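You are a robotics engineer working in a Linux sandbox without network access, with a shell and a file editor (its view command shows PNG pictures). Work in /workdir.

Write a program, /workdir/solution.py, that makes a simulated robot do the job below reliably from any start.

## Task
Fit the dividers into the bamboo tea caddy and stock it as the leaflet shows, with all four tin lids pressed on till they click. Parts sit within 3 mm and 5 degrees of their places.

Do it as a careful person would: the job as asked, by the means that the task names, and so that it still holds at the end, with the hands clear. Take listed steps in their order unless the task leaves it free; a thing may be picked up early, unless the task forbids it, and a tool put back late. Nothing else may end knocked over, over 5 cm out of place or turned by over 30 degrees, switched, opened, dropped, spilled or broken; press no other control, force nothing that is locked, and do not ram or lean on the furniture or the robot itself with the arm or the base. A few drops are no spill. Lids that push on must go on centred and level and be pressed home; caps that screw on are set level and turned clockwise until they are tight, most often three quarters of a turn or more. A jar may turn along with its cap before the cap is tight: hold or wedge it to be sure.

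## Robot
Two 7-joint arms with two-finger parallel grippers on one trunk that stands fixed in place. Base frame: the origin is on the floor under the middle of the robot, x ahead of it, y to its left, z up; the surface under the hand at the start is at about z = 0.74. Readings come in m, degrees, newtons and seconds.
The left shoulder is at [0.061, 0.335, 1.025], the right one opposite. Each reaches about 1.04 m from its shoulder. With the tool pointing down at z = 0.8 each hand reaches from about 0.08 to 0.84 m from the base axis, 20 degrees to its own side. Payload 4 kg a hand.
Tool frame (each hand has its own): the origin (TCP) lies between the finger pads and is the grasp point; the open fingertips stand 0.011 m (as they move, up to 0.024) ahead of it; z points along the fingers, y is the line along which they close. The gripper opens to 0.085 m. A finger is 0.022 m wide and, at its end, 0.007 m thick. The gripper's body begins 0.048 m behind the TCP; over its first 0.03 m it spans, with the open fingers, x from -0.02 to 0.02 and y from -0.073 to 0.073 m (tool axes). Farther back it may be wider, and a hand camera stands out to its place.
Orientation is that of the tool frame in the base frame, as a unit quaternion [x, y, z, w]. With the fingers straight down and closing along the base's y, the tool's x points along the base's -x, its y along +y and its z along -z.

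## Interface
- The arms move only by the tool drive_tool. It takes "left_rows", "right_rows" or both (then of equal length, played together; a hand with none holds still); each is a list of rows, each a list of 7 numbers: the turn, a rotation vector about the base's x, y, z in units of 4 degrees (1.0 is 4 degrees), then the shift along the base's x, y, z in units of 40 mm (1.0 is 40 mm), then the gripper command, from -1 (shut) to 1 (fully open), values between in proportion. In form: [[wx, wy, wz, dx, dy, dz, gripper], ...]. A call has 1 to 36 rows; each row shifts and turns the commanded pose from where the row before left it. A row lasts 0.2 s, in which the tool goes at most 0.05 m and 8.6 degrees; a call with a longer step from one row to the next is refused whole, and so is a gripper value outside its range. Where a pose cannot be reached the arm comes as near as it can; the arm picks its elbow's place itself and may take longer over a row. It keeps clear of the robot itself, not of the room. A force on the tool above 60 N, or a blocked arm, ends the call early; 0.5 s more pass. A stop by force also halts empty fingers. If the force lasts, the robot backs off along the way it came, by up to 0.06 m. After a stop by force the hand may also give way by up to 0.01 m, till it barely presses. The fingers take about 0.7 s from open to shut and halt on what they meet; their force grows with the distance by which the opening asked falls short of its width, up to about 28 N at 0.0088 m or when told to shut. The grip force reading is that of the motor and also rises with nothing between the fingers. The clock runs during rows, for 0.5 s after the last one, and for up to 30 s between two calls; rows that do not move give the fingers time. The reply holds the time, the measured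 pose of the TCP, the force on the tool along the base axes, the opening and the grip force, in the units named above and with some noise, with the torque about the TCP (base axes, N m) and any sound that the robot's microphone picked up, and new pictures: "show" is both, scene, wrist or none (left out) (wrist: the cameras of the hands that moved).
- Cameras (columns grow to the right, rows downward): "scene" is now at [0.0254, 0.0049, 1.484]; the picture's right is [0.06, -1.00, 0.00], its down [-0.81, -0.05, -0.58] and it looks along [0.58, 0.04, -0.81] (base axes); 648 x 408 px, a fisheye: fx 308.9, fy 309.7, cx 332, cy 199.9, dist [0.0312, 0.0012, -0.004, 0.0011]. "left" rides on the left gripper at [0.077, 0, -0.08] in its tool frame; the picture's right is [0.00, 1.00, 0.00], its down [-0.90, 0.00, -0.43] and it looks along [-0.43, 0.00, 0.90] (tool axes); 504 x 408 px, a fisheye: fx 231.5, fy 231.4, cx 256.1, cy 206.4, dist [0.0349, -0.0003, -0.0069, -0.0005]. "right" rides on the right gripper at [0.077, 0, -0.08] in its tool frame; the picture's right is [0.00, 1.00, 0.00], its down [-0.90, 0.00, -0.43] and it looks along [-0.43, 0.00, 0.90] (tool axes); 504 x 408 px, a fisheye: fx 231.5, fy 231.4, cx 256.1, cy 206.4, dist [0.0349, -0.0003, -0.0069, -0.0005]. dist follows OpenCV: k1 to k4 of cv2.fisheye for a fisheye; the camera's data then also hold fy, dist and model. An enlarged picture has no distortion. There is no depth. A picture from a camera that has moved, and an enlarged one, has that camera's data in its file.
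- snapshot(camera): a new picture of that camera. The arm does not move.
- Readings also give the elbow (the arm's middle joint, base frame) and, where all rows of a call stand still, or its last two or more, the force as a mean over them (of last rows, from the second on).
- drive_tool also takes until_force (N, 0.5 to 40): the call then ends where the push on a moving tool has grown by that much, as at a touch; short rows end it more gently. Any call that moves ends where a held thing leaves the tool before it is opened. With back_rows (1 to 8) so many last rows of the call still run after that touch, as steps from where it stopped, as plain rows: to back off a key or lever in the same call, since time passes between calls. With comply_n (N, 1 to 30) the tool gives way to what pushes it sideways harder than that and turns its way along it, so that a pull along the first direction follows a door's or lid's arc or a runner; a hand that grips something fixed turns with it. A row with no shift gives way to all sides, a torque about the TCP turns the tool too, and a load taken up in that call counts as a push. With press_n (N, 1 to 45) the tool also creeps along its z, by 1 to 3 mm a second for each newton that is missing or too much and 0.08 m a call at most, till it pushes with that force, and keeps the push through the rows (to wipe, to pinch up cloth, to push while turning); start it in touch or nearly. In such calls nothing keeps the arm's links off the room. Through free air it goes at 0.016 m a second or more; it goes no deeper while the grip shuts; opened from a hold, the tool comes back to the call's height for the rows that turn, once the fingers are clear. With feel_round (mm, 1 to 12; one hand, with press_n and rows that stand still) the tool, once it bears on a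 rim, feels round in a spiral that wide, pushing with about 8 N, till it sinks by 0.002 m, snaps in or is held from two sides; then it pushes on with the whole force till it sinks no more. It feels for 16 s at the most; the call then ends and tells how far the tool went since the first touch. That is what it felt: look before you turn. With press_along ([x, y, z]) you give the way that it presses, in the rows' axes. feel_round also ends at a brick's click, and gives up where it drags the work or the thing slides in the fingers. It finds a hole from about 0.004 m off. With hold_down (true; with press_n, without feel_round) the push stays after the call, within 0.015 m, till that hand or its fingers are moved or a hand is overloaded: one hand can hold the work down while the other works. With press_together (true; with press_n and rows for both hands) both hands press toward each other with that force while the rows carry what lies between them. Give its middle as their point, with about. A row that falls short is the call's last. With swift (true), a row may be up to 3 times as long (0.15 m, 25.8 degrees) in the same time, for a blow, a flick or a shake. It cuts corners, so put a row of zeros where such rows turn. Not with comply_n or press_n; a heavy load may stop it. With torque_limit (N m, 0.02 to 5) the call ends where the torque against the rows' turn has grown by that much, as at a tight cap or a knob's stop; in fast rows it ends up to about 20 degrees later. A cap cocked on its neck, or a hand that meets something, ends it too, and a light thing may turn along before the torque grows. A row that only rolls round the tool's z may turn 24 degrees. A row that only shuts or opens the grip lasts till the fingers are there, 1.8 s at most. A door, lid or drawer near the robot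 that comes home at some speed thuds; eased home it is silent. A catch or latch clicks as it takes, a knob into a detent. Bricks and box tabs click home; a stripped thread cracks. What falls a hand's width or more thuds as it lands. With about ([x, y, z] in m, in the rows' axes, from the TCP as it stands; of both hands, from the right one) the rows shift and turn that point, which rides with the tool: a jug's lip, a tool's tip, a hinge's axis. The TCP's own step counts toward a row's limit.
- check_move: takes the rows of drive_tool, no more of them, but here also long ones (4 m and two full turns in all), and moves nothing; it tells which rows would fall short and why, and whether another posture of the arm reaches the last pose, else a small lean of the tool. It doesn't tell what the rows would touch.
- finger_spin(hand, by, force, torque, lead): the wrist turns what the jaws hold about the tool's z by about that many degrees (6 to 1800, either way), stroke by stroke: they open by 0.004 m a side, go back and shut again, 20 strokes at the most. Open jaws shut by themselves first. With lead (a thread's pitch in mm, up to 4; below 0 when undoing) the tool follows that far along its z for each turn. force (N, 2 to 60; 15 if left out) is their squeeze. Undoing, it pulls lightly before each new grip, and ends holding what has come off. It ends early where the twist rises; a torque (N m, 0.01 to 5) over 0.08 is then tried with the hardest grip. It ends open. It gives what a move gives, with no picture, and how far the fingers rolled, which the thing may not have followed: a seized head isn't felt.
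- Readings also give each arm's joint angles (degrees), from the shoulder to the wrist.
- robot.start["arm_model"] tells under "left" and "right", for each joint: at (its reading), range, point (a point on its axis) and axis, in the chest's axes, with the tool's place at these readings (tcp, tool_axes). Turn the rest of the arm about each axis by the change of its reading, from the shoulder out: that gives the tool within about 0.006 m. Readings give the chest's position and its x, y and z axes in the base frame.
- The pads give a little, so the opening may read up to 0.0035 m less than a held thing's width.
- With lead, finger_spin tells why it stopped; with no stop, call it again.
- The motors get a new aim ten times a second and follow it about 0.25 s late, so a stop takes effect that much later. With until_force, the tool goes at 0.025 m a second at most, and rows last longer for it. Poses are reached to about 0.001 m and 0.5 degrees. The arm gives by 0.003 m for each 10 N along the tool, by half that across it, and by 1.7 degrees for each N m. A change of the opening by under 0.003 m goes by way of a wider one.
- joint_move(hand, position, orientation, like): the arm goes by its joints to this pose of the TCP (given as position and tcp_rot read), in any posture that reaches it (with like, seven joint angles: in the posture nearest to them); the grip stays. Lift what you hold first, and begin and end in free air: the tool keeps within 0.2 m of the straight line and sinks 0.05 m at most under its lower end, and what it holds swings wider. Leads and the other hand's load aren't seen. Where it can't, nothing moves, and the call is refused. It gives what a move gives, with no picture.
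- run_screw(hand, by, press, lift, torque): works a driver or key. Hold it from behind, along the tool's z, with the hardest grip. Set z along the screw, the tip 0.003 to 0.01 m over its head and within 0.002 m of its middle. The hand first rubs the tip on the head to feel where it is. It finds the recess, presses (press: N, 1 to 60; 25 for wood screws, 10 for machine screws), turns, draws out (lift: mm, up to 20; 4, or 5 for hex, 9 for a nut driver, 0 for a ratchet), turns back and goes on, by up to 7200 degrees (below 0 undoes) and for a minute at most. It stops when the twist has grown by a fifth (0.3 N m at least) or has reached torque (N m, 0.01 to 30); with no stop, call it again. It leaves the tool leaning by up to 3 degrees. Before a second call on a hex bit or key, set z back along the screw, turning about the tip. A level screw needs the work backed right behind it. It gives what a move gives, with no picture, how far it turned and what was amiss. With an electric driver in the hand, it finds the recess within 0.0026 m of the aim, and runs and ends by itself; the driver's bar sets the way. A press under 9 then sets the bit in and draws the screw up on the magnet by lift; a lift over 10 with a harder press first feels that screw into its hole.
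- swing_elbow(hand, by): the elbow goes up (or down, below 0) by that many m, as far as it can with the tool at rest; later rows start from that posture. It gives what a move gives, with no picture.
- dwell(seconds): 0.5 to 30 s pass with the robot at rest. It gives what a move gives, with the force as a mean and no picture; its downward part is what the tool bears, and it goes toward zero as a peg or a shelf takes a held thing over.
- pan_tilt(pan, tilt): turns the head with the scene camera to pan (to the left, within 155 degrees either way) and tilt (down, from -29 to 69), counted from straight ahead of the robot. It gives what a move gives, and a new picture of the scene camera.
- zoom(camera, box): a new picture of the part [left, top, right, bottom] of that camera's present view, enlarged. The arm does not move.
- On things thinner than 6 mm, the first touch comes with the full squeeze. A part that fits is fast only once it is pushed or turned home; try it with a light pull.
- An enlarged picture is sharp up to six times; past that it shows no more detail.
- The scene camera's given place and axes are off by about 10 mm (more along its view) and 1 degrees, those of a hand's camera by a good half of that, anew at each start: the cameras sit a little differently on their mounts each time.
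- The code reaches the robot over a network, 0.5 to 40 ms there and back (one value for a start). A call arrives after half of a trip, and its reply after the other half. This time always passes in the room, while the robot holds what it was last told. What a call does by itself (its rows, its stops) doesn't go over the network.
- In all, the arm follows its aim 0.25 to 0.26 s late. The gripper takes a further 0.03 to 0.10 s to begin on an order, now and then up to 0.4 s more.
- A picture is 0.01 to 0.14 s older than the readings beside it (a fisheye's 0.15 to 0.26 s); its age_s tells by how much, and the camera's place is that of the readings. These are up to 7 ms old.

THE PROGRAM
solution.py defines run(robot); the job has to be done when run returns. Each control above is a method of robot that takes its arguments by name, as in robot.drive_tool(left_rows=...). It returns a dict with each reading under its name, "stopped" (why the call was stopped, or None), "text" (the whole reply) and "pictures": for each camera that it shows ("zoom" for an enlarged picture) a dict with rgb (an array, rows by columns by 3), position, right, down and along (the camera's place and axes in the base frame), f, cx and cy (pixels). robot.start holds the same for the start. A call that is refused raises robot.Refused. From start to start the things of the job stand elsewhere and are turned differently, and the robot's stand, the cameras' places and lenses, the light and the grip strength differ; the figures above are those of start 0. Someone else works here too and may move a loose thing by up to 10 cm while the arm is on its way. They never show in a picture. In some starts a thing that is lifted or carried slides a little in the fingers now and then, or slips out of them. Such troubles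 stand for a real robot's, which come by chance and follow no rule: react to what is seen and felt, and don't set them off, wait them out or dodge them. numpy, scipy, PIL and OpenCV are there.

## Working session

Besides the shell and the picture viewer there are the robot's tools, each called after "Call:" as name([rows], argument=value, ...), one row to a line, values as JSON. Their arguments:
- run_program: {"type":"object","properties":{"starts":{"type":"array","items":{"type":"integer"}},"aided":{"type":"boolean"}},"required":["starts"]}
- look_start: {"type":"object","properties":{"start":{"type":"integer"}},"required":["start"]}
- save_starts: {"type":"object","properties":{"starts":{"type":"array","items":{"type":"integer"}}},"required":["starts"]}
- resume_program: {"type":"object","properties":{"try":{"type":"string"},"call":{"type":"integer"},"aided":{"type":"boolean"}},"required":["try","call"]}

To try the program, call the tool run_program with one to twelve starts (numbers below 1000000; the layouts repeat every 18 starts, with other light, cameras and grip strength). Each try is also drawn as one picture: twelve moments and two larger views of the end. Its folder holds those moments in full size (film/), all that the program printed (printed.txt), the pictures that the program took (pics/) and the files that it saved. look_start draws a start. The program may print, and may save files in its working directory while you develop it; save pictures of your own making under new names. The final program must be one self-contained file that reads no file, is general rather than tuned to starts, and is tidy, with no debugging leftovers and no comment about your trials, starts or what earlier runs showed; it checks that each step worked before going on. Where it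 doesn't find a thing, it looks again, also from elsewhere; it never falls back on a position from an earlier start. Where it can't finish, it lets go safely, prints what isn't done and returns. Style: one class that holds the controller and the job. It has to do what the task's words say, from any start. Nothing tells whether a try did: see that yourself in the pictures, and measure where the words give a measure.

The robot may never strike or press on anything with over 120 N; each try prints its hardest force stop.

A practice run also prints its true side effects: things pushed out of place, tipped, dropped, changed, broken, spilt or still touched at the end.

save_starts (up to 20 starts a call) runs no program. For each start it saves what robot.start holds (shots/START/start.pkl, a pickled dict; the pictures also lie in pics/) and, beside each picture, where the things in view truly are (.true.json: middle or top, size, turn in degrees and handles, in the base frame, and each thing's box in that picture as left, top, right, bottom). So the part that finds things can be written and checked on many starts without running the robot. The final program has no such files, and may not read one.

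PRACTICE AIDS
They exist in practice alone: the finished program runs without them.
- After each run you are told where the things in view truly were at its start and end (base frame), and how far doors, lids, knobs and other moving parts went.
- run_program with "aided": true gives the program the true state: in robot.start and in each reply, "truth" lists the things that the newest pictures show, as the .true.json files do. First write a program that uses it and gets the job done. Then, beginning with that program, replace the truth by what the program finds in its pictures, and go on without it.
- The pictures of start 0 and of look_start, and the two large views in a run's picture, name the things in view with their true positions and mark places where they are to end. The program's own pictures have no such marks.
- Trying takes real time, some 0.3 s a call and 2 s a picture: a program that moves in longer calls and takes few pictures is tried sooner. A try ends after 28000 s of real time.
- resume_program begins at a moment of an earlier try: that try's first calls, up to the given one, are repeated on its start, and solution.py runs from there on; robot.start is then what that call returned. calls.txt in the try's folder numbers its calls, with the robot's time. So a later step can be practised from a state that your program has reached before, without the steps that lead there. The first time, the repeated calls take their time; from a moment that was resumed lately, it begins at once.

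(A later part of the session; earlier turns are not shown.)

```bash
cd /workdir && cat dev/wrap.py dev/show.py dev/ed.py; for s in 5 7 13; do echo == $s; cat runs/013_start$s/dev.txt | tail -60; done
```

```text
"""development wrapper: logs what main.py does"""
import sys, time, pickle, traceback, functools, importlib, copy
sys.path.insert(0,'/workdir')
import numpy as np
import main as M
np.set_printoptions(suppress=True,linewidth=200)
LOG=open('dev.txt','w')
def log(*a): print(*a,file=LOG,flush=True)
def fs(F): 
    e=M.Rotation.from_matrix(F[:3,:3]).as_euler('ZYX',degrees=True); return f"[{F[0,3]*1e3:.1f} {F[1,3]*1e3:.1f} {F[2,3]*1e3:.1f} | {e[0]:.1f} {e[1]:.1f} {e[2]:.1f}]"
class Tap:
    def __init__(s,r): s.r=r; s.start=r.start; s.Refused=r.Refused; s.n=0; s.truth=[]; s.keys=set(r.start)
    def __getattr__(s,n):
        def f(**k):
            o=getattr(s.r,n)(**k); s.n+=1
            if o.get('truth'): s.truth=o['truth']
            extra={a:b for a,b in o.items() if a not in s.keys and a not in('truth','taken') and 'mean force' not in a and 'joints allow' not in a}
            h=[a[:-5] for a in k if a.endswith('_rows')]
            if o.get('stopped') or extra or 'press_n' in k:
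                log(f"     #{s.n} t={o.get('time_s')} {n}",{a:b for a,b in k.items() if 'rows' not in a},*[(o[x+'_position'],o[x+'_force'],o[x+'_finger_gap']) for x in h],(o.get('stopped') or '').split('; the commanded')[0].replace('the force on the tool changed by as much as was asked','touch'),extra or '')
            return o
        return f
_fit=M.fit; _search=M.search; QUIET=[0]
def kname(w): return next((n for n,k in M.KINDS.items() if k.wire is w),'?')
def fit(wire,F,views,spread,solids=()):
    r=_fit(wire,F,views,spread,solids)
    if not QUIET[0]: log(f"      fit {kname(wire)} q={r.quality:.2f} n={r.count} d={fs(M.inverse(F)@r.F)}")
    return r
def search(kind,views,area,*a,**k):
    r=_search(kind,views,area,*a,**k)
    if not QUIET[0] and (area[2]-area[0]>.36 or r.score<.6): log(f"      search {kname(kind.wire)} {r.score:.2f} {fs(r.F)}")
    return r
M.fit=fit; M.search=search
class Job(M.TeaCaddyJob):
    def true(s,t):
        c=[u for u in s.robot.truth if t.name.split()[0] in u['name'] and t.name.split()[-1] in u['name']]
        if not c: return ''
        u=min(c,key=lambda u:np.linalg.norm(u['centre'][:2]-t.F[:2,3]))
        F=M.frame(u['centre'],u['yaw']); mid=M.apply(t.F,[.0285,0,.022] if t.name=='caddy' else [0,0,t.kind.height/2])
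        return f"TRUE-err {((mid-u['centre'])*1e3).round(1)} yaw {M.wrap(M.yaw_of(t.F)-u['yaw'],90) if t.kind.turn else 0:.1f} tilt {u['tilt']}"
    def look(s,c):
        v=super().look(c); v.n=s.robot.n
        d={k:x for k,x in vars(v).items()}; d['rgb']=v.rgb.astype('u1')
        pickle.dump(dict(view=d,things=[(t.name,t.F,t.place) for t in s.things],held=s.held and (s.held.thing.name,s.held.F),truth=s.robot.truth,table=s.table,pose=None if c=='scene' else s.pose(c)),open(f'view{v.n:04d}.pkl','wb'))
        if s.things[2:]: log(f"    look #{v.n} {c}",'' if c=='scene' else f"land {fs(M.inverse(s.aim[c])@s.pose(c))} j {s.now[c+'_joint angles']} gap {s.now[c+'_finger_gap']}")
        return v
    def calibrate(s,c,v,fixed=None):
        QUIET[0]=1
        try: F=super().calibrate(c,v,fixed)
        finally: QUIET[0]=0
        log('calib',c,fs(s.mount[c]),fs(F)); return F
    def survey(s):
        super().survey()
        for t in s.things: log('  ',t.name,fs(t.F),s.true(t))
        s.save()
    def save(s):
        pickle.dump(dict(things=[(t.name,t.F,t.place) for t in s.things],mount=s.mount,table=s.table,gap=s.gap,aim=s.aim,parked=s.parked),open(f'state{s.robot.n:04d}.pkl','wb'))
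    def load(s,fn):
        D=pickle.load(open(fn,'rb')); s.things=[M.NS(name=n,kind=M.KINDS[n],F=F,place=p) for n,F,p in D.pop('things')]; s.caddy=s.things[0]; vars(s).update(D)
    def stock(s,name,place):
        log(f"== {name} #{s.robot.n} t={s.now['time_s']} real {time.time()-s.t0:.0f} cpu {time.process_time()-s.c0:.0f}"); s.save()
        if s.limit is not None and sum(t.place is not None for t in s.things)>=s.limit: raise LookupError('dev limit')
        super().stock(name,place)
    def pick(s,p):
        log(f"  pick {p.thing.name} {p.hand} cost {p.cost:.1f} room {p.room} from {p.pick.station.round(3)} ({p.pick.cost:.1f}) to {p.put.station.round(3)} ({p.put.cost:.1f})")
        super().pick(p); log('  picked',s.now[p.hand+'_finger_gap'],s.now[p.hand+'_gripper_force'],s.now[p.hand+'_force'])
    def inspect(s,h,c):
        v=super().inspect(h,c); log('    held',fs(s.held.F),s.true(s.held.thing),'caddy',s.true(s.caddy)); return v
    def seated(s,t,place,h):
        r=super().seated(t,place,h); log('  seated',r,fs(M.inverse(place)@t.place),s.true(t)); return r
    def recover(s,*a):
        log('  RECOVER',repr(sys.exc_info()[1])); return super().recover(*a)
def go(robot,limit=None,state=None):
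    j=Job(Tap(robot)); j.t0=time.time(); j.c0=time.process_time(); j.limit=limit
    try:
        if state:
            j.load(state); j.survey=lambda:None; k=sum(t.place is not None for t in j.things); M.STEPS[:]=M.STEPS[k:]
        j.run()
    except Exception: log(traceback.format_exc()); print(traceback.format_exc())
    log(f"END t={j.now['time_s']} real {time.time()-j.t0:.0f} cpu {time.process_time()-j.c0:.0f}")
"""show.py RUN call,call,... [scale] [nowire]: draws saved views with the believed wires"""
import sys,pickle; sys.path.insert(0,'/workdir')
from main import *
def load(run,n):
    D=pickle.load(open(f'/workdir/runs/{run}/view{n:04d}.pkl','rb')); v=NS(**D['view']); v.rgb=v.rgb.astype('f4')
    D['things']=[NS(name=a,kind=KINDS[a],F=F,place=p) for a,F,p in D['things']]; return v,NS(**D)
def draw(v,wires,k=1.5):
    im=cv2.resize(v.rgb.astype('u1'),None,fx=k,fy=k,interpolation=cv2.INTER_CUBIC)
    for W,F,col in wires:
        t=trace(v,W,F,np.zeros(6),[])
        if t:
            for u in (t.pixels+.5)*k-.5: cv2.circle(im,tuple(np.round(u*4).astype(int)),2,col,-1,cv2.LINE_AA,2)
    return im
def sheet(ims,cols=3,fn='/workdir/tmp/a.png'):
    h=max(i.shape[0] for i in ims); w=max(i.shape[1] for i in ims); cols=min(cols,len(ims))
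    ims=[np.pad(i,((0,h-i.shape[0]),(0,w-i.shape[1]),(0,0))) for i in ims]; ims+=[ims[0]*0]*(-len(ims)%cols)
    cv2.imwrite(fn,np.vstack([np.hstack(ims[i:i+cols]) for i in range(0,len(ims),cols)])[...,::-1])
if __name__=='__main__':
    ims=[]
    for n in sys.argv[2].split(','):
        v,D=load(sys.argv[1],int(n))
        W=[(KINDS[D.held[0]].wire,D.pose@D.held[1],(0,255,255))] if D.held else [(t.kind.wire,t.F,(0,255,255)) for t in D.things]
        ims.append(draw(v,[] if len(sys.argv)>4 else W,float(sys.argv[3]) if len(sys.argv)>3 else 1))
    sheet(ims)
def edit(*pairs,fn='/workdir/main.py'):
    s=open(fn).read()
    for a,b in zip(pairs[::2],pairs[1::2]):
        assert s.count(a)==1,(s.count(a),a)
        s=s.replace(a,b)
    open(fn,'w').write(s)
def method(name,new,fn='/workdir/main.py'):
    import re
    s=open(fn).read()
    m=re.search(r'^( *)def '+name+r'\(',s,re.M); ind=m.group(1)
    e=re.search(r'\n\n+(?= {0,%d}\S)'%len(ind),s[m.start():]); 
    end=m.start()+e.start() if e else len(s)
    open(fn,'w').write(s[:m.start()]+new.strip('\n')+s[end:])
== 5
  seated True [-1.5 0.1 0.4 | -179.9 0.2 0.0] TRUE-err [-0.1 -2.4 -0.7] yaw -0.2 tilt 0
== short divider #120 t=287.1 real 319 cpu 85
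  pick short divider left cost 0.1 room 0.02 from [0.497 0.336 0.79  1.225 0.   ] (0.0) to [  0.573   0.016   0.793 -91.312   0.   ] (0.1)
    look #123 left land [-0.1 1.0 0.8 | 0.3 -0.3 0.1] j [-13.8, 27.0, -18.2, 99.9, 10.2, 54.5, -10.0] gap 0.0247
      fit short divider q=0.87 n=110 d=[-0.5 0.1 -0.3 | 0.2 0.0 0.0]
  picked 0.0049 23.4 [0.6, 0.6, -0.1]
    look #131 left land [-0.7 -1.0 0.3 | 0.2 -0.4 -0.0] j [14.8, 49.8, -38.4, 60.2, 28.5, 78.2, 43.0] gap 0.0049
      fit caddy q=0.87 n=374 d=[-0.2 0.2 0.2 | -0.0 0.0 -0.0]
    look #132 right land [0.6 0.1 -0.0 | 0.1 0.2 0.1] j [-30.9, 8.5, -35.7, 132.2, -29.8, 26.6, 71.6] gap 0.0855
      fit caddy q=0.91 n=303 d=[-0.3 0.5 0.1 | -0.1 0.0 -0.0]
      fit short divider q=0.70 n=100 d=[3.5 -0.2 0.9 | -0.0 1.1 0.1]
      fit short divider q=0.68 n=99 d=[4.4 -0.2 1.2 | 0.0 1.7 0.1]
    held [28.9 -0.2 -45.4 | -0.0 1.4 0.1] TRUE-err [-0.5 -3.8 -0. ] yaw -0.1 tilt 0 caddy TRUE-err [ 0.3 -1.3 -0.9] yaw -0.3 tilt 0
    look #134 left land [0.4 -0.3 -0.4 | 0.2 0.1 0.0] j [13.2, 54.7, -37.6, 68.2, 31.7, 66.2, 40.4] gap 0.0049
      fit caddy q=0.89 n=320 d=[-0.2 0.2 0.2 | 0.0 0.1 -0.0]
    look #135 right land [0.7 0.1 0.0 | 0.1 0.2 0.1] j [-30.9, 8.4, -35.7, 132.2, -29.8, 26.6, 71.6] gap 0.0855
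      fit caddy q=0.92 n=301 d=[-0.1 0.2 -0.2 | -0.1 0.0 -0.0]
      fit short divider q=0.74 n=175 d=[-2.4 -0.1 -0.8 | -0.1 -1.7 0.1]
      fit short divider q=0.74 n=175 d=[-2.5 -0.1 -0.8 | -0.1 -1.7 0.1]
    held [26.4 -0.2 -46.2 | -0.1 -0.3 0.2] TRUE-err [-0.4 -0.4 -0.2] yaw -0.2 tilt 1 caddy TRUE-err [ 0.1 -1.1 -0.7] yaw -0.3 tilt 0
    look #145 left land [0.2 -0.3 0.5 | 0.2 -0.4 0.2] j [15.2, 50.8, -37.2, 61.8, 29.0, 75.6, 42.5] gap 0.0168
      fit caddy q=0.85 n=378 d=[-0.1 -0.4 -0.4 | -0.1 0.1 -0.1]
      fit short divider q=0.76 n=102 d=[0.4 0.4 -0.3 | 0.0 0.0 -0.0]
  seated True [-0.4 -0.4 -0.3 | -180.0 0.0 -0.0] TRUE-err [-0.  -0.8 -1.4] yaw -0.3 tilt 0
== black tin #145 t=335.1 real 359 cpu 86
  pick black tin right cost 1.8 room 0.02 from [ 0.385 -0.138  0.806 30.     0.   ] (0.0) to [ 0.398 -0.039  0.814 -1.379  0.   ] (1.8)
    look #148 right land [-0.7 0.4 0.0 | -0.1 0.4 -0.0] j [24.2, 19.6, -8.1, 110.8, 3.5, 50.2, -4.2] gap 0.0773
      fit black tin q=0.44 n=167 d=[0.3 0.3 -0.2 | 0.0 0.0 0.0]
  picked 0.0567 23.0 [0.0, 0.3, -0.4]
    look #155 right land [0.2 0.5 0.6 | 0.0 0.3 0.1] j [37.6, 24.1, -3.9, 94.0, 1.3, 62.3, -43.2] gap 0.0567
      fit caddy q=0.86 n=198 d=[-0.8 0.4 0.3 | -0.2 0.0 0.0]
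      fit black tin q=0.41 n=160 d=[-1.2 -0.6 0.8 | -0.0 4.2 -0.0]
      fit black tin q=0.43 n=160 d=[-1.0 -0.8 2.7 | 0.0 7.4 0.2]
    held [-0.2 -0.8 -64.0 | 0.0 7.2 0.2] TRUE-err [ 2.3 -1.1  1.5] yaw 0.0 tilt 0 caddy TRUE-err [-0.8 -0.1 -0.8] yaw -0.6 tilt 0
    look #157 right land [0.3 1.0 1.0 | -0.0 0.3 0.1] j [44.0, 27.8, -1.4, 108.0, 8.8, 39.6, -53.5] gap 0.0567
      fit caddy q=0.86 n=171 d=[0.6 -0.1 0.4 | 0.1 0.0 0.0]
      fit black tin q=0.43 n=161 d=[0.1 0.1 0.3 | -0.0 0.4 -0.0]
      fit black tin q=0.43 n=161 d=[0.1 0.0 0.3 | 0.0 0.4 -0.0]
    held [-0.1 -0.7 -63.7 | 0.0 7.5 0.2] TRUE-err [ 1.6 -0.7  2.2] yaw 0.0 tilt 7 caddy TRUE-err [-0.2 -0.2 -0.4] yaw -0.5 tilt 0
     #160 t=364.1 drive_tool {'until_force': 4} ([0.3899, -0.0372, 0.8161], [0.3, 1.2, 0.8], 0.0567) stopped in row 5 (right hand): touch {'stopped in row 5 (right hand)': "the force on the tool changed by as much as was asked; the commanded pose now lies on the row's line, as far along as the tool got"}
    look #162 right land [-0.1 -0.4 0.2 | -0.3 0.1 0.1] j [44.6, 27.7, -0.8, 108.7, 9.1, 38.9, -53.8] gap 0.0567
      fit caddy q=0.89 n=166 d=[-0.2 -0.2 -0.2 | -0.0 0.0 -0.0]
      fit black tin q=0.46 n=160 d=[-0.8 0.0 -0.0 | -0.0 0.6 -0.0]
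      fit black tin q=0.46 n=160 d=[-0.9 0.0 -0.0 | -0.0 0.6 -0.0]
    held [-0.9 -0.7 -63.6 | 0.0 8.1 0.2] TRUE-err [ 1.3 -0.4  1.8] yaw 0.0 tilt 7 caddy TRUE-err [-0.4 -0.4 -0.6] yaw -0.5 tilt 0
     #165 t=372.0 drive_tool {'until_force': 4} ([0.3903, -0.0374, 0.8162], [0.5, 0.0, 0.2], 0.0567) stopped in row 5 (right hand): touch {'stopped in row 5 (right hand)': "the force on the tool changed by as much as was asked; the commanded pose now lies on the row's line, as far along as the tool got"}
    look #167 right land [-0.2 -0.4 -0.5 | -0.3 0.2 0.1] j [45.2, 27.6, -0.2, 109.2, 9.4, 38.1, -54.2] gap 0.0567
      fit caddy q=0.87 n=161 d=[-0.0 0.4 -0.0 | -0.0 0.0 0.0]
      fit black tin q=0.43 n=160 d=[-0.6 0.2 0.3 | -0.0 0.5 -0.0]
      fit black tin q=0.44 n=160 d=[-0.6 0.2 0.3 | -0.0 0.5 -0.0]
    held [-1.5 -0.5 -63.3 | 0.0 8.6 0.2] TRUE-err [ 1.1 -0.4  2.1] yaw 0.0 tilt 7 caddy TRUE-err [-0.4 -0.  -0.6] yaw -0.5 tilt 0
     #170 t=379.8 drive_tool {'until_force': 4} ([0.3907, -0.0368, 0.8155], [-0.6, -0.2, -0.1], 0.0567) stopped in row 4 (right hand): touch {'stopped in row 4 (right hand)': "the force on the tool changed by as much as was asked; the commanded pose now lies on the row's line, as far along as the tool got"}
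    look #172 right land [0.1 0.3 0.4 | -0.2 0.2 0.1] j [45.9, 27.5, 0.3, 109.4, 9.7, 37.8, -54.7] gap 0.0567
      fit caddy q=0.86 n=168 d=[0.2 -0.5 0.2 | 0.0 0.0 0.0]
      fit black tin q=0.40 n=160 d=[-0.9 -0.3 -0.1 | 0.0 1.4 0.1]
      fit black tin q=0.40 n=160 d=[-1.1 -0.3 -0.2 | 0.0 1.6 0.1]
    held [-2.3 -0.8 -63.2 | 0.0 10.1 0.3] TRUE-err [ 1.6 -0.9  2.6] yaw 0.0 tilt 6 caddy TRUE-err [-0.2 -0.5 -0.5] yaw -0.5 tilt 0
     #175 t=388.0 drive_tool {'until_force': 4} ([0.3892, -0.0369, 0.8151], [-0.2, 0.0, -0.3], 0.0567) stopped in row 5 (right hand): touch {'stopped in row 5 (right hand)': "the force on the tool changed by as much as was asked; the commanded pose now lies on the row's line, as far along as the tool got"}
  RECOVER RuntimeError('the black tin does not go in')
END t=401.3 real 401 cpu 87
== 7
      fit lid q=0.64 n=1001 d=[-1.6 -1.2 -1.3 | 0.0 0.0 0.0]
      search lid 0.84 [562.0 -446.0 741.7 | 0.0 0.0 0.0]
      fit lid q=0.61 n=475 d=[-0.3 1.2 -1.5 | 0.0 0.0 0.0]
      search lid 0.74 [578.0 298.0 741.7 | 0.0 0.0 0.0]
      fit lid q=0.65 n=900 d=[-0.6 -3.1 3.9 | 0.0 0.0 0.0]
      search stirrer pot 0.72 [432.0 188.0 741.7 | 0.0 0.0 0.0]
      fit stirrer pot q=0.53 n=1523 d=[-1.5 0.5 -0.2 | 0.0 0.0 0.0]
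      search long divider 0.93 [578.0 490.0 741.7 | 0.0 0.0 0.0]
      fit long divider q=0.61 n=2448 d=[-2.8 -0.3 1.9 | 0.1 0.0 0.0]
      search short divider 0.95 [578.0 415.0 741.7 | 0.0 0.0 0.0]
      fit short divider q=0.52 n=2033 d=[-3.0 -1.2 1.5 | 0.1 0.0 0.0]
      search short divider 0.92 [578.0 415.0 741.7 | 0.0 0.0 0.0]
      fit short divider q=0.00 n=0 d=[-3.4 -0.5 -1.0 | -0.9 0.0 0.0]
      search short divider 0.91 [578.0 415.0 741.7 | 0.0 0.0 0.0]
      fit short divider q=0.00 n=0 d=[-3.4 -0.5 -1.0 | -0.9 0.0 0.0]
   caddy [594.8 81.6 739.7 | -91.2 0.0 0.0] TRUE-err [ 1.2  1.1 -0.3] yaw -0.2 tilt 0
   leaflet [785.6 102.5 739.7 | 4.1 0.0 0.0] 
   red packet [637.0 -331.4 743.4 | 86.9 0.0 0.0] TRUE-err [ 2.   1.6 -0.1] yaw 0.9 tilt 0
   green packet [843.9 -330.9 740.9 | 18.7 0.0 0.0] TRUE-err [1.9 2.1 1.4] yaw -0.3 tilt 0
   yellow packet [522.4 604.9 739.7 | 23.1 0.0 0.0] TRUE-err [0.4 1.9 0.2] yaw 0.1 tilt 0
   purple packet [839.5 -213.3 739.9 | 70.9 0.0 0.0] TRUE-err [1.5 1.7 0.4] yaw 0.9 tilt 0
   black tin [462.2 -215.2 742.6 | 0.0 0.0 0.0] TRUE-err [ 1.2  0.8 -1.4] yaw 0.0 tilt 0
   blue tin [696.7 -176.7 743.5 | 0.0 0.0 0.0] TRUE-err [ 1.7  1.3 -0.5] yaw 0.0 tilt 0
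   orange tin [565.6 -228.8 743.6 | 0.0 0.0 0.0] TRUE-err [ 1.6  1.2 -0.4] yaw 0.0 tilt 0
   pink tin [684.6 -458.4 738.3 | 0.0 0.0 0.0] TRUE-err [ 2.6  1.6 -1.7] yaw 0.0 tilt 0
   lid [415.5 -90.4 741.5 | 0.0 0.0 0.0] TRUE-err [1.5 1.6 1. ] yaw 0.0 tilt 0
   lid [434.4 22.8 740.4 | 0.0 0.0 0.0] TRUE-err [ 20.4 114.8  -0.1] yaw 0.0 tilt 0
   lid [561.7 -444.8 740.2 | 0.0 0.0 0.0] TRUE-err [ 1.7  1.2 -0.3] yaw 0.0 tilt 0
   lid [577.4 294.9 745.6 | 0.0 0.0 0.0] TRUE-err [163.4 386.9   5.1] yaw 0.0 tilt 0
   stirrer pot [430.5 188.5 741.5 | 0.0 0.0 0.0] TRUE-err [0.5 0.5 1.5] yaw 0.0 tilt 0
   long divider [575.2 489.7 743.5 | 0.1 0.0 0.0] TRUE-err [ 0.2  1.7 -0.5] yaw 0.1 tilt 0
   short divider [575.0 413.8 743.2 | 0.1 0.0 0.0] TRUE-err [-0.   1.8 -0.8] yaw 0.1 tilt 0
   short divider [574.6 414.5 740.7 | -0.9 0.0 0.0] TRUE-err [-0.4  2.5 -3.3] yaw -0.9 tilt 0
   short divider [574.6 414.5 740.7 | -0.9 0.0 0.0] TRUE-err [-0.4  2.5 -3.3] yaw -0.9 tilt 0
== long divider #45 t=110.0 real 176 cpu 85
  pick long divider left cost 0.0 room 0.02 from [0.575 0.49  0.79  0.115 0.   ] (0.0) to [  0.595   0.082   0.794 -91.151   0.   ] (0.0)
    look #47 left land [-0.1 1.0 -1.0 | -0.2 0.2 -0.3] j [-27.1, 39.2, -16.8, 77.9, 11.3, 64.7, 8.9] gap 0.0247
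      fit long divider q=0.82 n=377 d=[2.0 -0.8 0.1 | -0.1 0.0 0.0]
  picked 0.0049 40.5 [-1.2, -0.3, 0.0]
    look #55 left land [0.6 0.9 0.3 | 0.2 -0.2 -0.4] j [7.9, 49.2, -38.8, 61.7, 28.7, 78.2, 48.8] gap 0.0049
      fit caddy q=0.87 n=356 d=[-0.3 -0.8 -0.7 | -0.1 0.0 0.0]
    look #56 right land [0.9 0.9 1.0 | -0.5 0.0 -0.0] j [-86.8, -14.8, -122.5, 128.2, -25.1, 20.4, 12.0] gap 0.0852
      fit caddy q=0.82 n=295 d=[-1.4 0.4 1.5 | 0.1 0.0 0.0]
      fit long divider q=0.69 n=156 d=[-2.5 -0.5 0.2 | 0.1 -0.2 0.3]
      fit long divider q=0.70 n=160 d=[-4.0 -0.6 -1.5 | 0.1 -1.1 0.2]
    held [-3.8 -0.6 -47.0 | 0.1 -1.3 0.2] TRUE-err [-0.1  2.3 -1.5] yaw 0.1 tilt 0 caddy TRUE-err [ 0.4  1.5 -1. ] yaw -0.2 tilt 0
    look #58 left land [-0.0 0.6 0.8 | -0.1 -0.2 -0.4] j [9.3, 54.2, -35.9, 67.5, 31.5, 68.5, 46.1] gap 0.0049
      fit caddy q=0.83 n=228 d=[0.0 -0.4 0.4 | 0.0 -0.0 0.0]
    look #59 right land [1.0 1.2 0.7 | -0.3 0.0 0.0] j [-86.8, -14.9, -122.5, 128.1, -25.1, 20.4, 12.0] gap 0.0852
      fit caddy q=0.77 n=250 d=[-0.2 0.7 1.0 | 0.1 0.0 0.0]
      fit long divider q=0.63 n=310 d=[-0.3 0.2 1.5 | -0.1 0.6 0.2]
      fit long divider q=0.64 n=310 d=[-0.3 0.2 1.5 | -0.1 0.6 0.2]
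    held [-4.2 -0.3 -45.4 | 0.0 -0.6 0.4] TRUE-err [-0.3  2.  -0.6] yaw -0.5 tilt 1 caddy TRUE-err [ 0.   1.5 -0.6] yaw -0.2 tilt 0
     #65 t=177.1 drive_tool {'until_force': 8} ([0.5941, 0.0773, 0.7931], [-0.6, 1.7, 1.2], 0.0049) stopped in row 7 (left hand): touch {'stopped in row 7 (left hand)': "the force on the tool changed by as much as was asked; the commanded pose now lies on the row's line, as far along as the tool got"}
    look #69 left land [-0.6 1.0 0.4 | -0.1 -0.3 -0.4] j [9.3, 50.1, -36.5, 63.0, 28.3, 75.6, 48.7] gap 0.0167
      fit caddy q=0.86 n=343 d=[-0.0 0.4 -0.6 | -0.0 -0.0 0.0]
      fit long divider q=0.67 n=226 d=[0.2 0.1 1.5 | 0.0 -0.1 -0.0]
  seated True [0.2 0.1 1.5 | 0.0 -0.1 -0.0] TRUE-err [0.1 1.9 0.3] yaw -0.3 tilt 0
== short divider #69 t=182.9 real 221 cpu 85
END t=195.3 real 226 cpu 86
== 13
      search stirrer pot 0.70 [414.0 186.0 741.3 | 0.0 0.0 0.0]
      fit stirrer pot q=0.50 n=1344 d=[-1.8 -1.1 0.6 | 0.0 0.0 0.0]
      search long divider 0.88 [554.0 463.0 741.3 | 0.0 0.0 0.0]
      fit long divider q=0.54 n=2522 d=[-1.4 -0.8 1.5 | 0.0 0.0 0.0]
      search short divider 0.91 [554.0 424.0 741.3 | 0.0 0.0 0.0]
      fit short divider q=0.42 n=1640 d=[-0.9 -0.3 -2.3 | 0.3 0.0 0.0]
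      search short divider 0.91 [554.0 424.0 741.3 | 0.0 0.0 0.0]
      fit short divider q=0.61 n=782 d=[-1.2 0.6 1.5 | -0.1 0.0 0.0]
      search short divider 0.90 [554.0 349.0 741.3 | 0.0 0.0 0.0]
      fit short divider q=0.59 n=2056 d=[-1.2 -0.1 1.8 | 0.4 0.0 0.0]
   caddy [567.8 31.5 739.3 | -91.7 0.0 0.0] TRUE-err [-1.  -1.  -0.7] yaw 0.3 tilt 0
   leaflet [748.5 32.3 739.3 | -0.8 0.0 0.0] 
   red packet [630.6 -321.6 743.5 | -0.8 0.0 0.0] TRUE-err [ 0.6 -1.6  0. ] yaw -0.8 tilt 0
   green packet [862.7 -275.3 740.1 | 21.0 0.0 0.0] TRUE-err [-0.3 -1.3  0.6] yaw 0.0 tilt 0
   yellow packet [671.1 282.6 743.1 | -0.2 0.0 0.0] TRUE-err [ 0.1  0.6 -0.4] yaw -0.2 tilt 0
   purple packet [429.2 -315.8 744.5 | 0.3 0.0 0.0] TRUE-err [-0.8 -0.8  1. ] yaw -0.7 tilt 0
   black tin [523.2 -365.9 743.2 | 0.0 0.0 0.0] TRUE-err [ 0.2 -0.9 -0.8] yaw 0.0 tilt 0
   blue tin [385.7 -31.6 740.0 | 0.0 0.0 0.0] TRUE-err [-0.3 -0.6 -0. ] yaw 0.0 tilt 0
   orange tin [529.3 -271.7 744.6 | 0.0 0.0 0.0] TRUE-err [ 0.3 -1.7  0.6] yaw 0.0 tilt 0
   pink tin [719.7 -518.5 739.8 | 0.0 0.0 0.0] TRUE-err [-1.3 -1.5 -0.2] yaw 0.0 tilt 0
   lid [498.2 -532.0 743.1 | 0.0 0.0 0.0] TRUE-err [-1.8 -1.   2.6] yaw 0.0 tilt 0
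   lid [415.5 78.4 742.4 | 0.0 0.0 0.0] TRUE-err [  7.5 315.4  -1.1] yaw 0.0 tilt 0
   lid [488.9 290.9 745.9 | 0.0 0.0 0.0] TRUE-err [ 80.9 527.9   2.4] yaw 0.0 tilt 0
   lid [407.5 -237.6 746.5 | 0.0 0.0 0.0] TRUE-err [-0.5 -0.6  3. ] yaw 0.0 tilt 0
   stirrer pot [412.2 184.9 742.0 | 0.0 0.0 0.0] TRUE-err [ 0.2 -1.1  2. ] yaw 0.0 tilt 0
   long divider [552.6 462.2 742.9 | 0.0 0.0 0.0] TRUE-err [-0.4 -0.8 -1.1] yaw 0.0 tilt 0
   short divider [553.1 423.7 739.1 | 0.3 0.0 0.0] TRUE-err [ 0.1 -1.3 -4.9] yaw 0.3 tilt 0
   short divider [552.8 424.6 742.9 | -0.1 0.0 0.0] TRUE-err [-0.2 -0.4 -1.1] yaw -0.1 tilt 0
   short divider [552.8 348.9 743.1 | 0.4 0.0 0.0] TRUE-err [-0.2 -0.1 -0.9] yaw 0.4 tilt 0
== long divider #46 t=111.3 real 196 cpu 84
  pick long divider left cost 0.4 room 0.02 from [0.553 0.462 0.789 0.004 0.   ] (0.4) to [  0.568   0.031   0.794 -91.686   0.   ] (0.0)
    look #48 left land [-1.0 1.0 0.9 | -0.2 -0.3 -0.1] j [-27.2, 35.4, -19.2, 85.4, 12.4, 61.0, 5.4] gap 0.0248
      fit long divider q=0.80 n=226 d=[1.7 0.0 1.3 | 0.3 0.0 0.0]
  picked 0.005 20.8 [-0.1, 0.5, 0.3]
    look #56 left land [0.4 0.8 0.5 | 0.2 0.0 0.2] j [13.2, 48.7, -39.1, 62.5, 28.9, 77.4, 43.4] gap 0.005
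      fit caddy q=0.85 n=341 d=[-0.1 0.5 -0.5 | 0.4 0.0 0.0]
    look #57 right land [-0.8 0.1 1.0 | -0.2 0.2 0.0] j [-12.8, 3.4, -40.4, 137.0, -11.3, 16.4, 22.8] gap 0.0851
      fit caddy q=0.84 n=292 d=[0.3 -0.2 0.2 | -0.2 -0.0 0.0]
      fit long divider q=0.73 n=186 d=[-1.9 -0.2 -1.9 | 0.1 -1.2 0.1]
      fit long divider q=0.73 n=186 d=[-1.9 -0.2 -2.1 | 0.1 -1.3 0.1]
    held [-3.0 -0.2 -49.6 | 0.1 -0.9 0.1] TRUE-err [-0.5  0.4 -2.2] yaw 0.6 tilt 0 caddy TRUE-err [-0.4 -1.  -1.2] yaw 0.7 tilt 0
    look #59 left land [1.0 0.9 0.5 | -0.0 -0.2 0.3] j [13.9, 54.2, -37.5, 68.0, 32.9, 68.2, 39.8] gap 0.005
      fit caddy q=0.83 n=230 d=[-0.1 -0.2 0.7 | 0.0 -0.0 0.0]
    look #60 right land [-0.8 0.0 1.1 | -0.2 0.2 0.0] j [-12.9, 3.4, -40.4, 137.0, -11.3, 16.4, 22.9] gap 0.0851
      fit caddy q=0.86 n=252 d=[0.7 -0.1 -0.3 | -0.3 -0.0 0.0]
      fit long divider q=0.66 n=319 d=[1.0 0.1 1.8 | -0.0 1.1 0.1]
      fit long divider q=0.66 n=318 d=[1.0 0.1 1.9 | -0.0 1.1 0.1]
    held [-2.1 -0.2 -47.7 | 0.1 0.2 0.2] TRUE-err [-0.7 -1.3  0.2] yaw 0.6 tilt 1 caddy TRUE-err [-0.5 -0.8 -0.5] yaw 0.7 tilt 0
     #66 t=177.0 drive_tool {'until_force': 8} ([0.5689, 0.0292, 0.7958], [-1.3, -0.2, -0.7], 0.0049) stopped in row 7 (left hand): touch {'stopped in row 7 (left hand)': "the force on the tool changed by as much as was asked; the commanded pose now lies on the row's line, as far along as the tool got"}
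    look #70 left land [0.3 1.0 0.4 | -0.2 -0.3 0.1] j [13.1, 50.0, -38.5, 64.3, 29.3, 74.4, 43.0] gap 0.0167
      fit caddy q=0.86 n=335 d=[0.0 0.3 -0.3 | -0.0 0.0 0.0]
      fit long divider q=0.68 n=226 d=[-0.5 0.5 -0.3 | -0.1 -0.6 -0.0]
  seated True [-0.5 0.5 -0.3 | -0.1 -0.6 -0.0] TRUE-err [-0.1  0.3 -1.1] yaw 0.6 tilt 0
== short divider #70 t=182.6 real 238 cpu 85
  pick short divider left cost 0.0 room 0.02 from [0.529 0.349 0.79  0.387 0.   ] (0.0) to [ 0.546  0.101  0.794 -1.347  0.   ] (0.0)
    look #73 left land [0.2 0.2 -0.8 | -0.2 -0.2 0.0] j [-14.2, 30.9, -17.8, 93.6, 10.8, 57.2, -7.3] gap 0.0247
      fit short divider q=0.80 n=110 d=[0.3 -0.7 -0.1 | -0.1 0.0 0.0]
     #78 t=201.7 drive_tool {} ([0.5292, 0.3515, 0.8943], [-0.4, -1.2, 1.8], 0.0) stopped in row 8 (left hand): the held thing left the tool {'stopped in row 8 (left hand)': 'the held thing left the tool; the commanded pose is now the measured one'}
  RECOVER RuntimeError('the left hand was stopped on its way: stopped in row 8 (left hand): the held thing left the tool; the commanded pose is now the measured one')
END t=206.9 real 254 cpu 85
```

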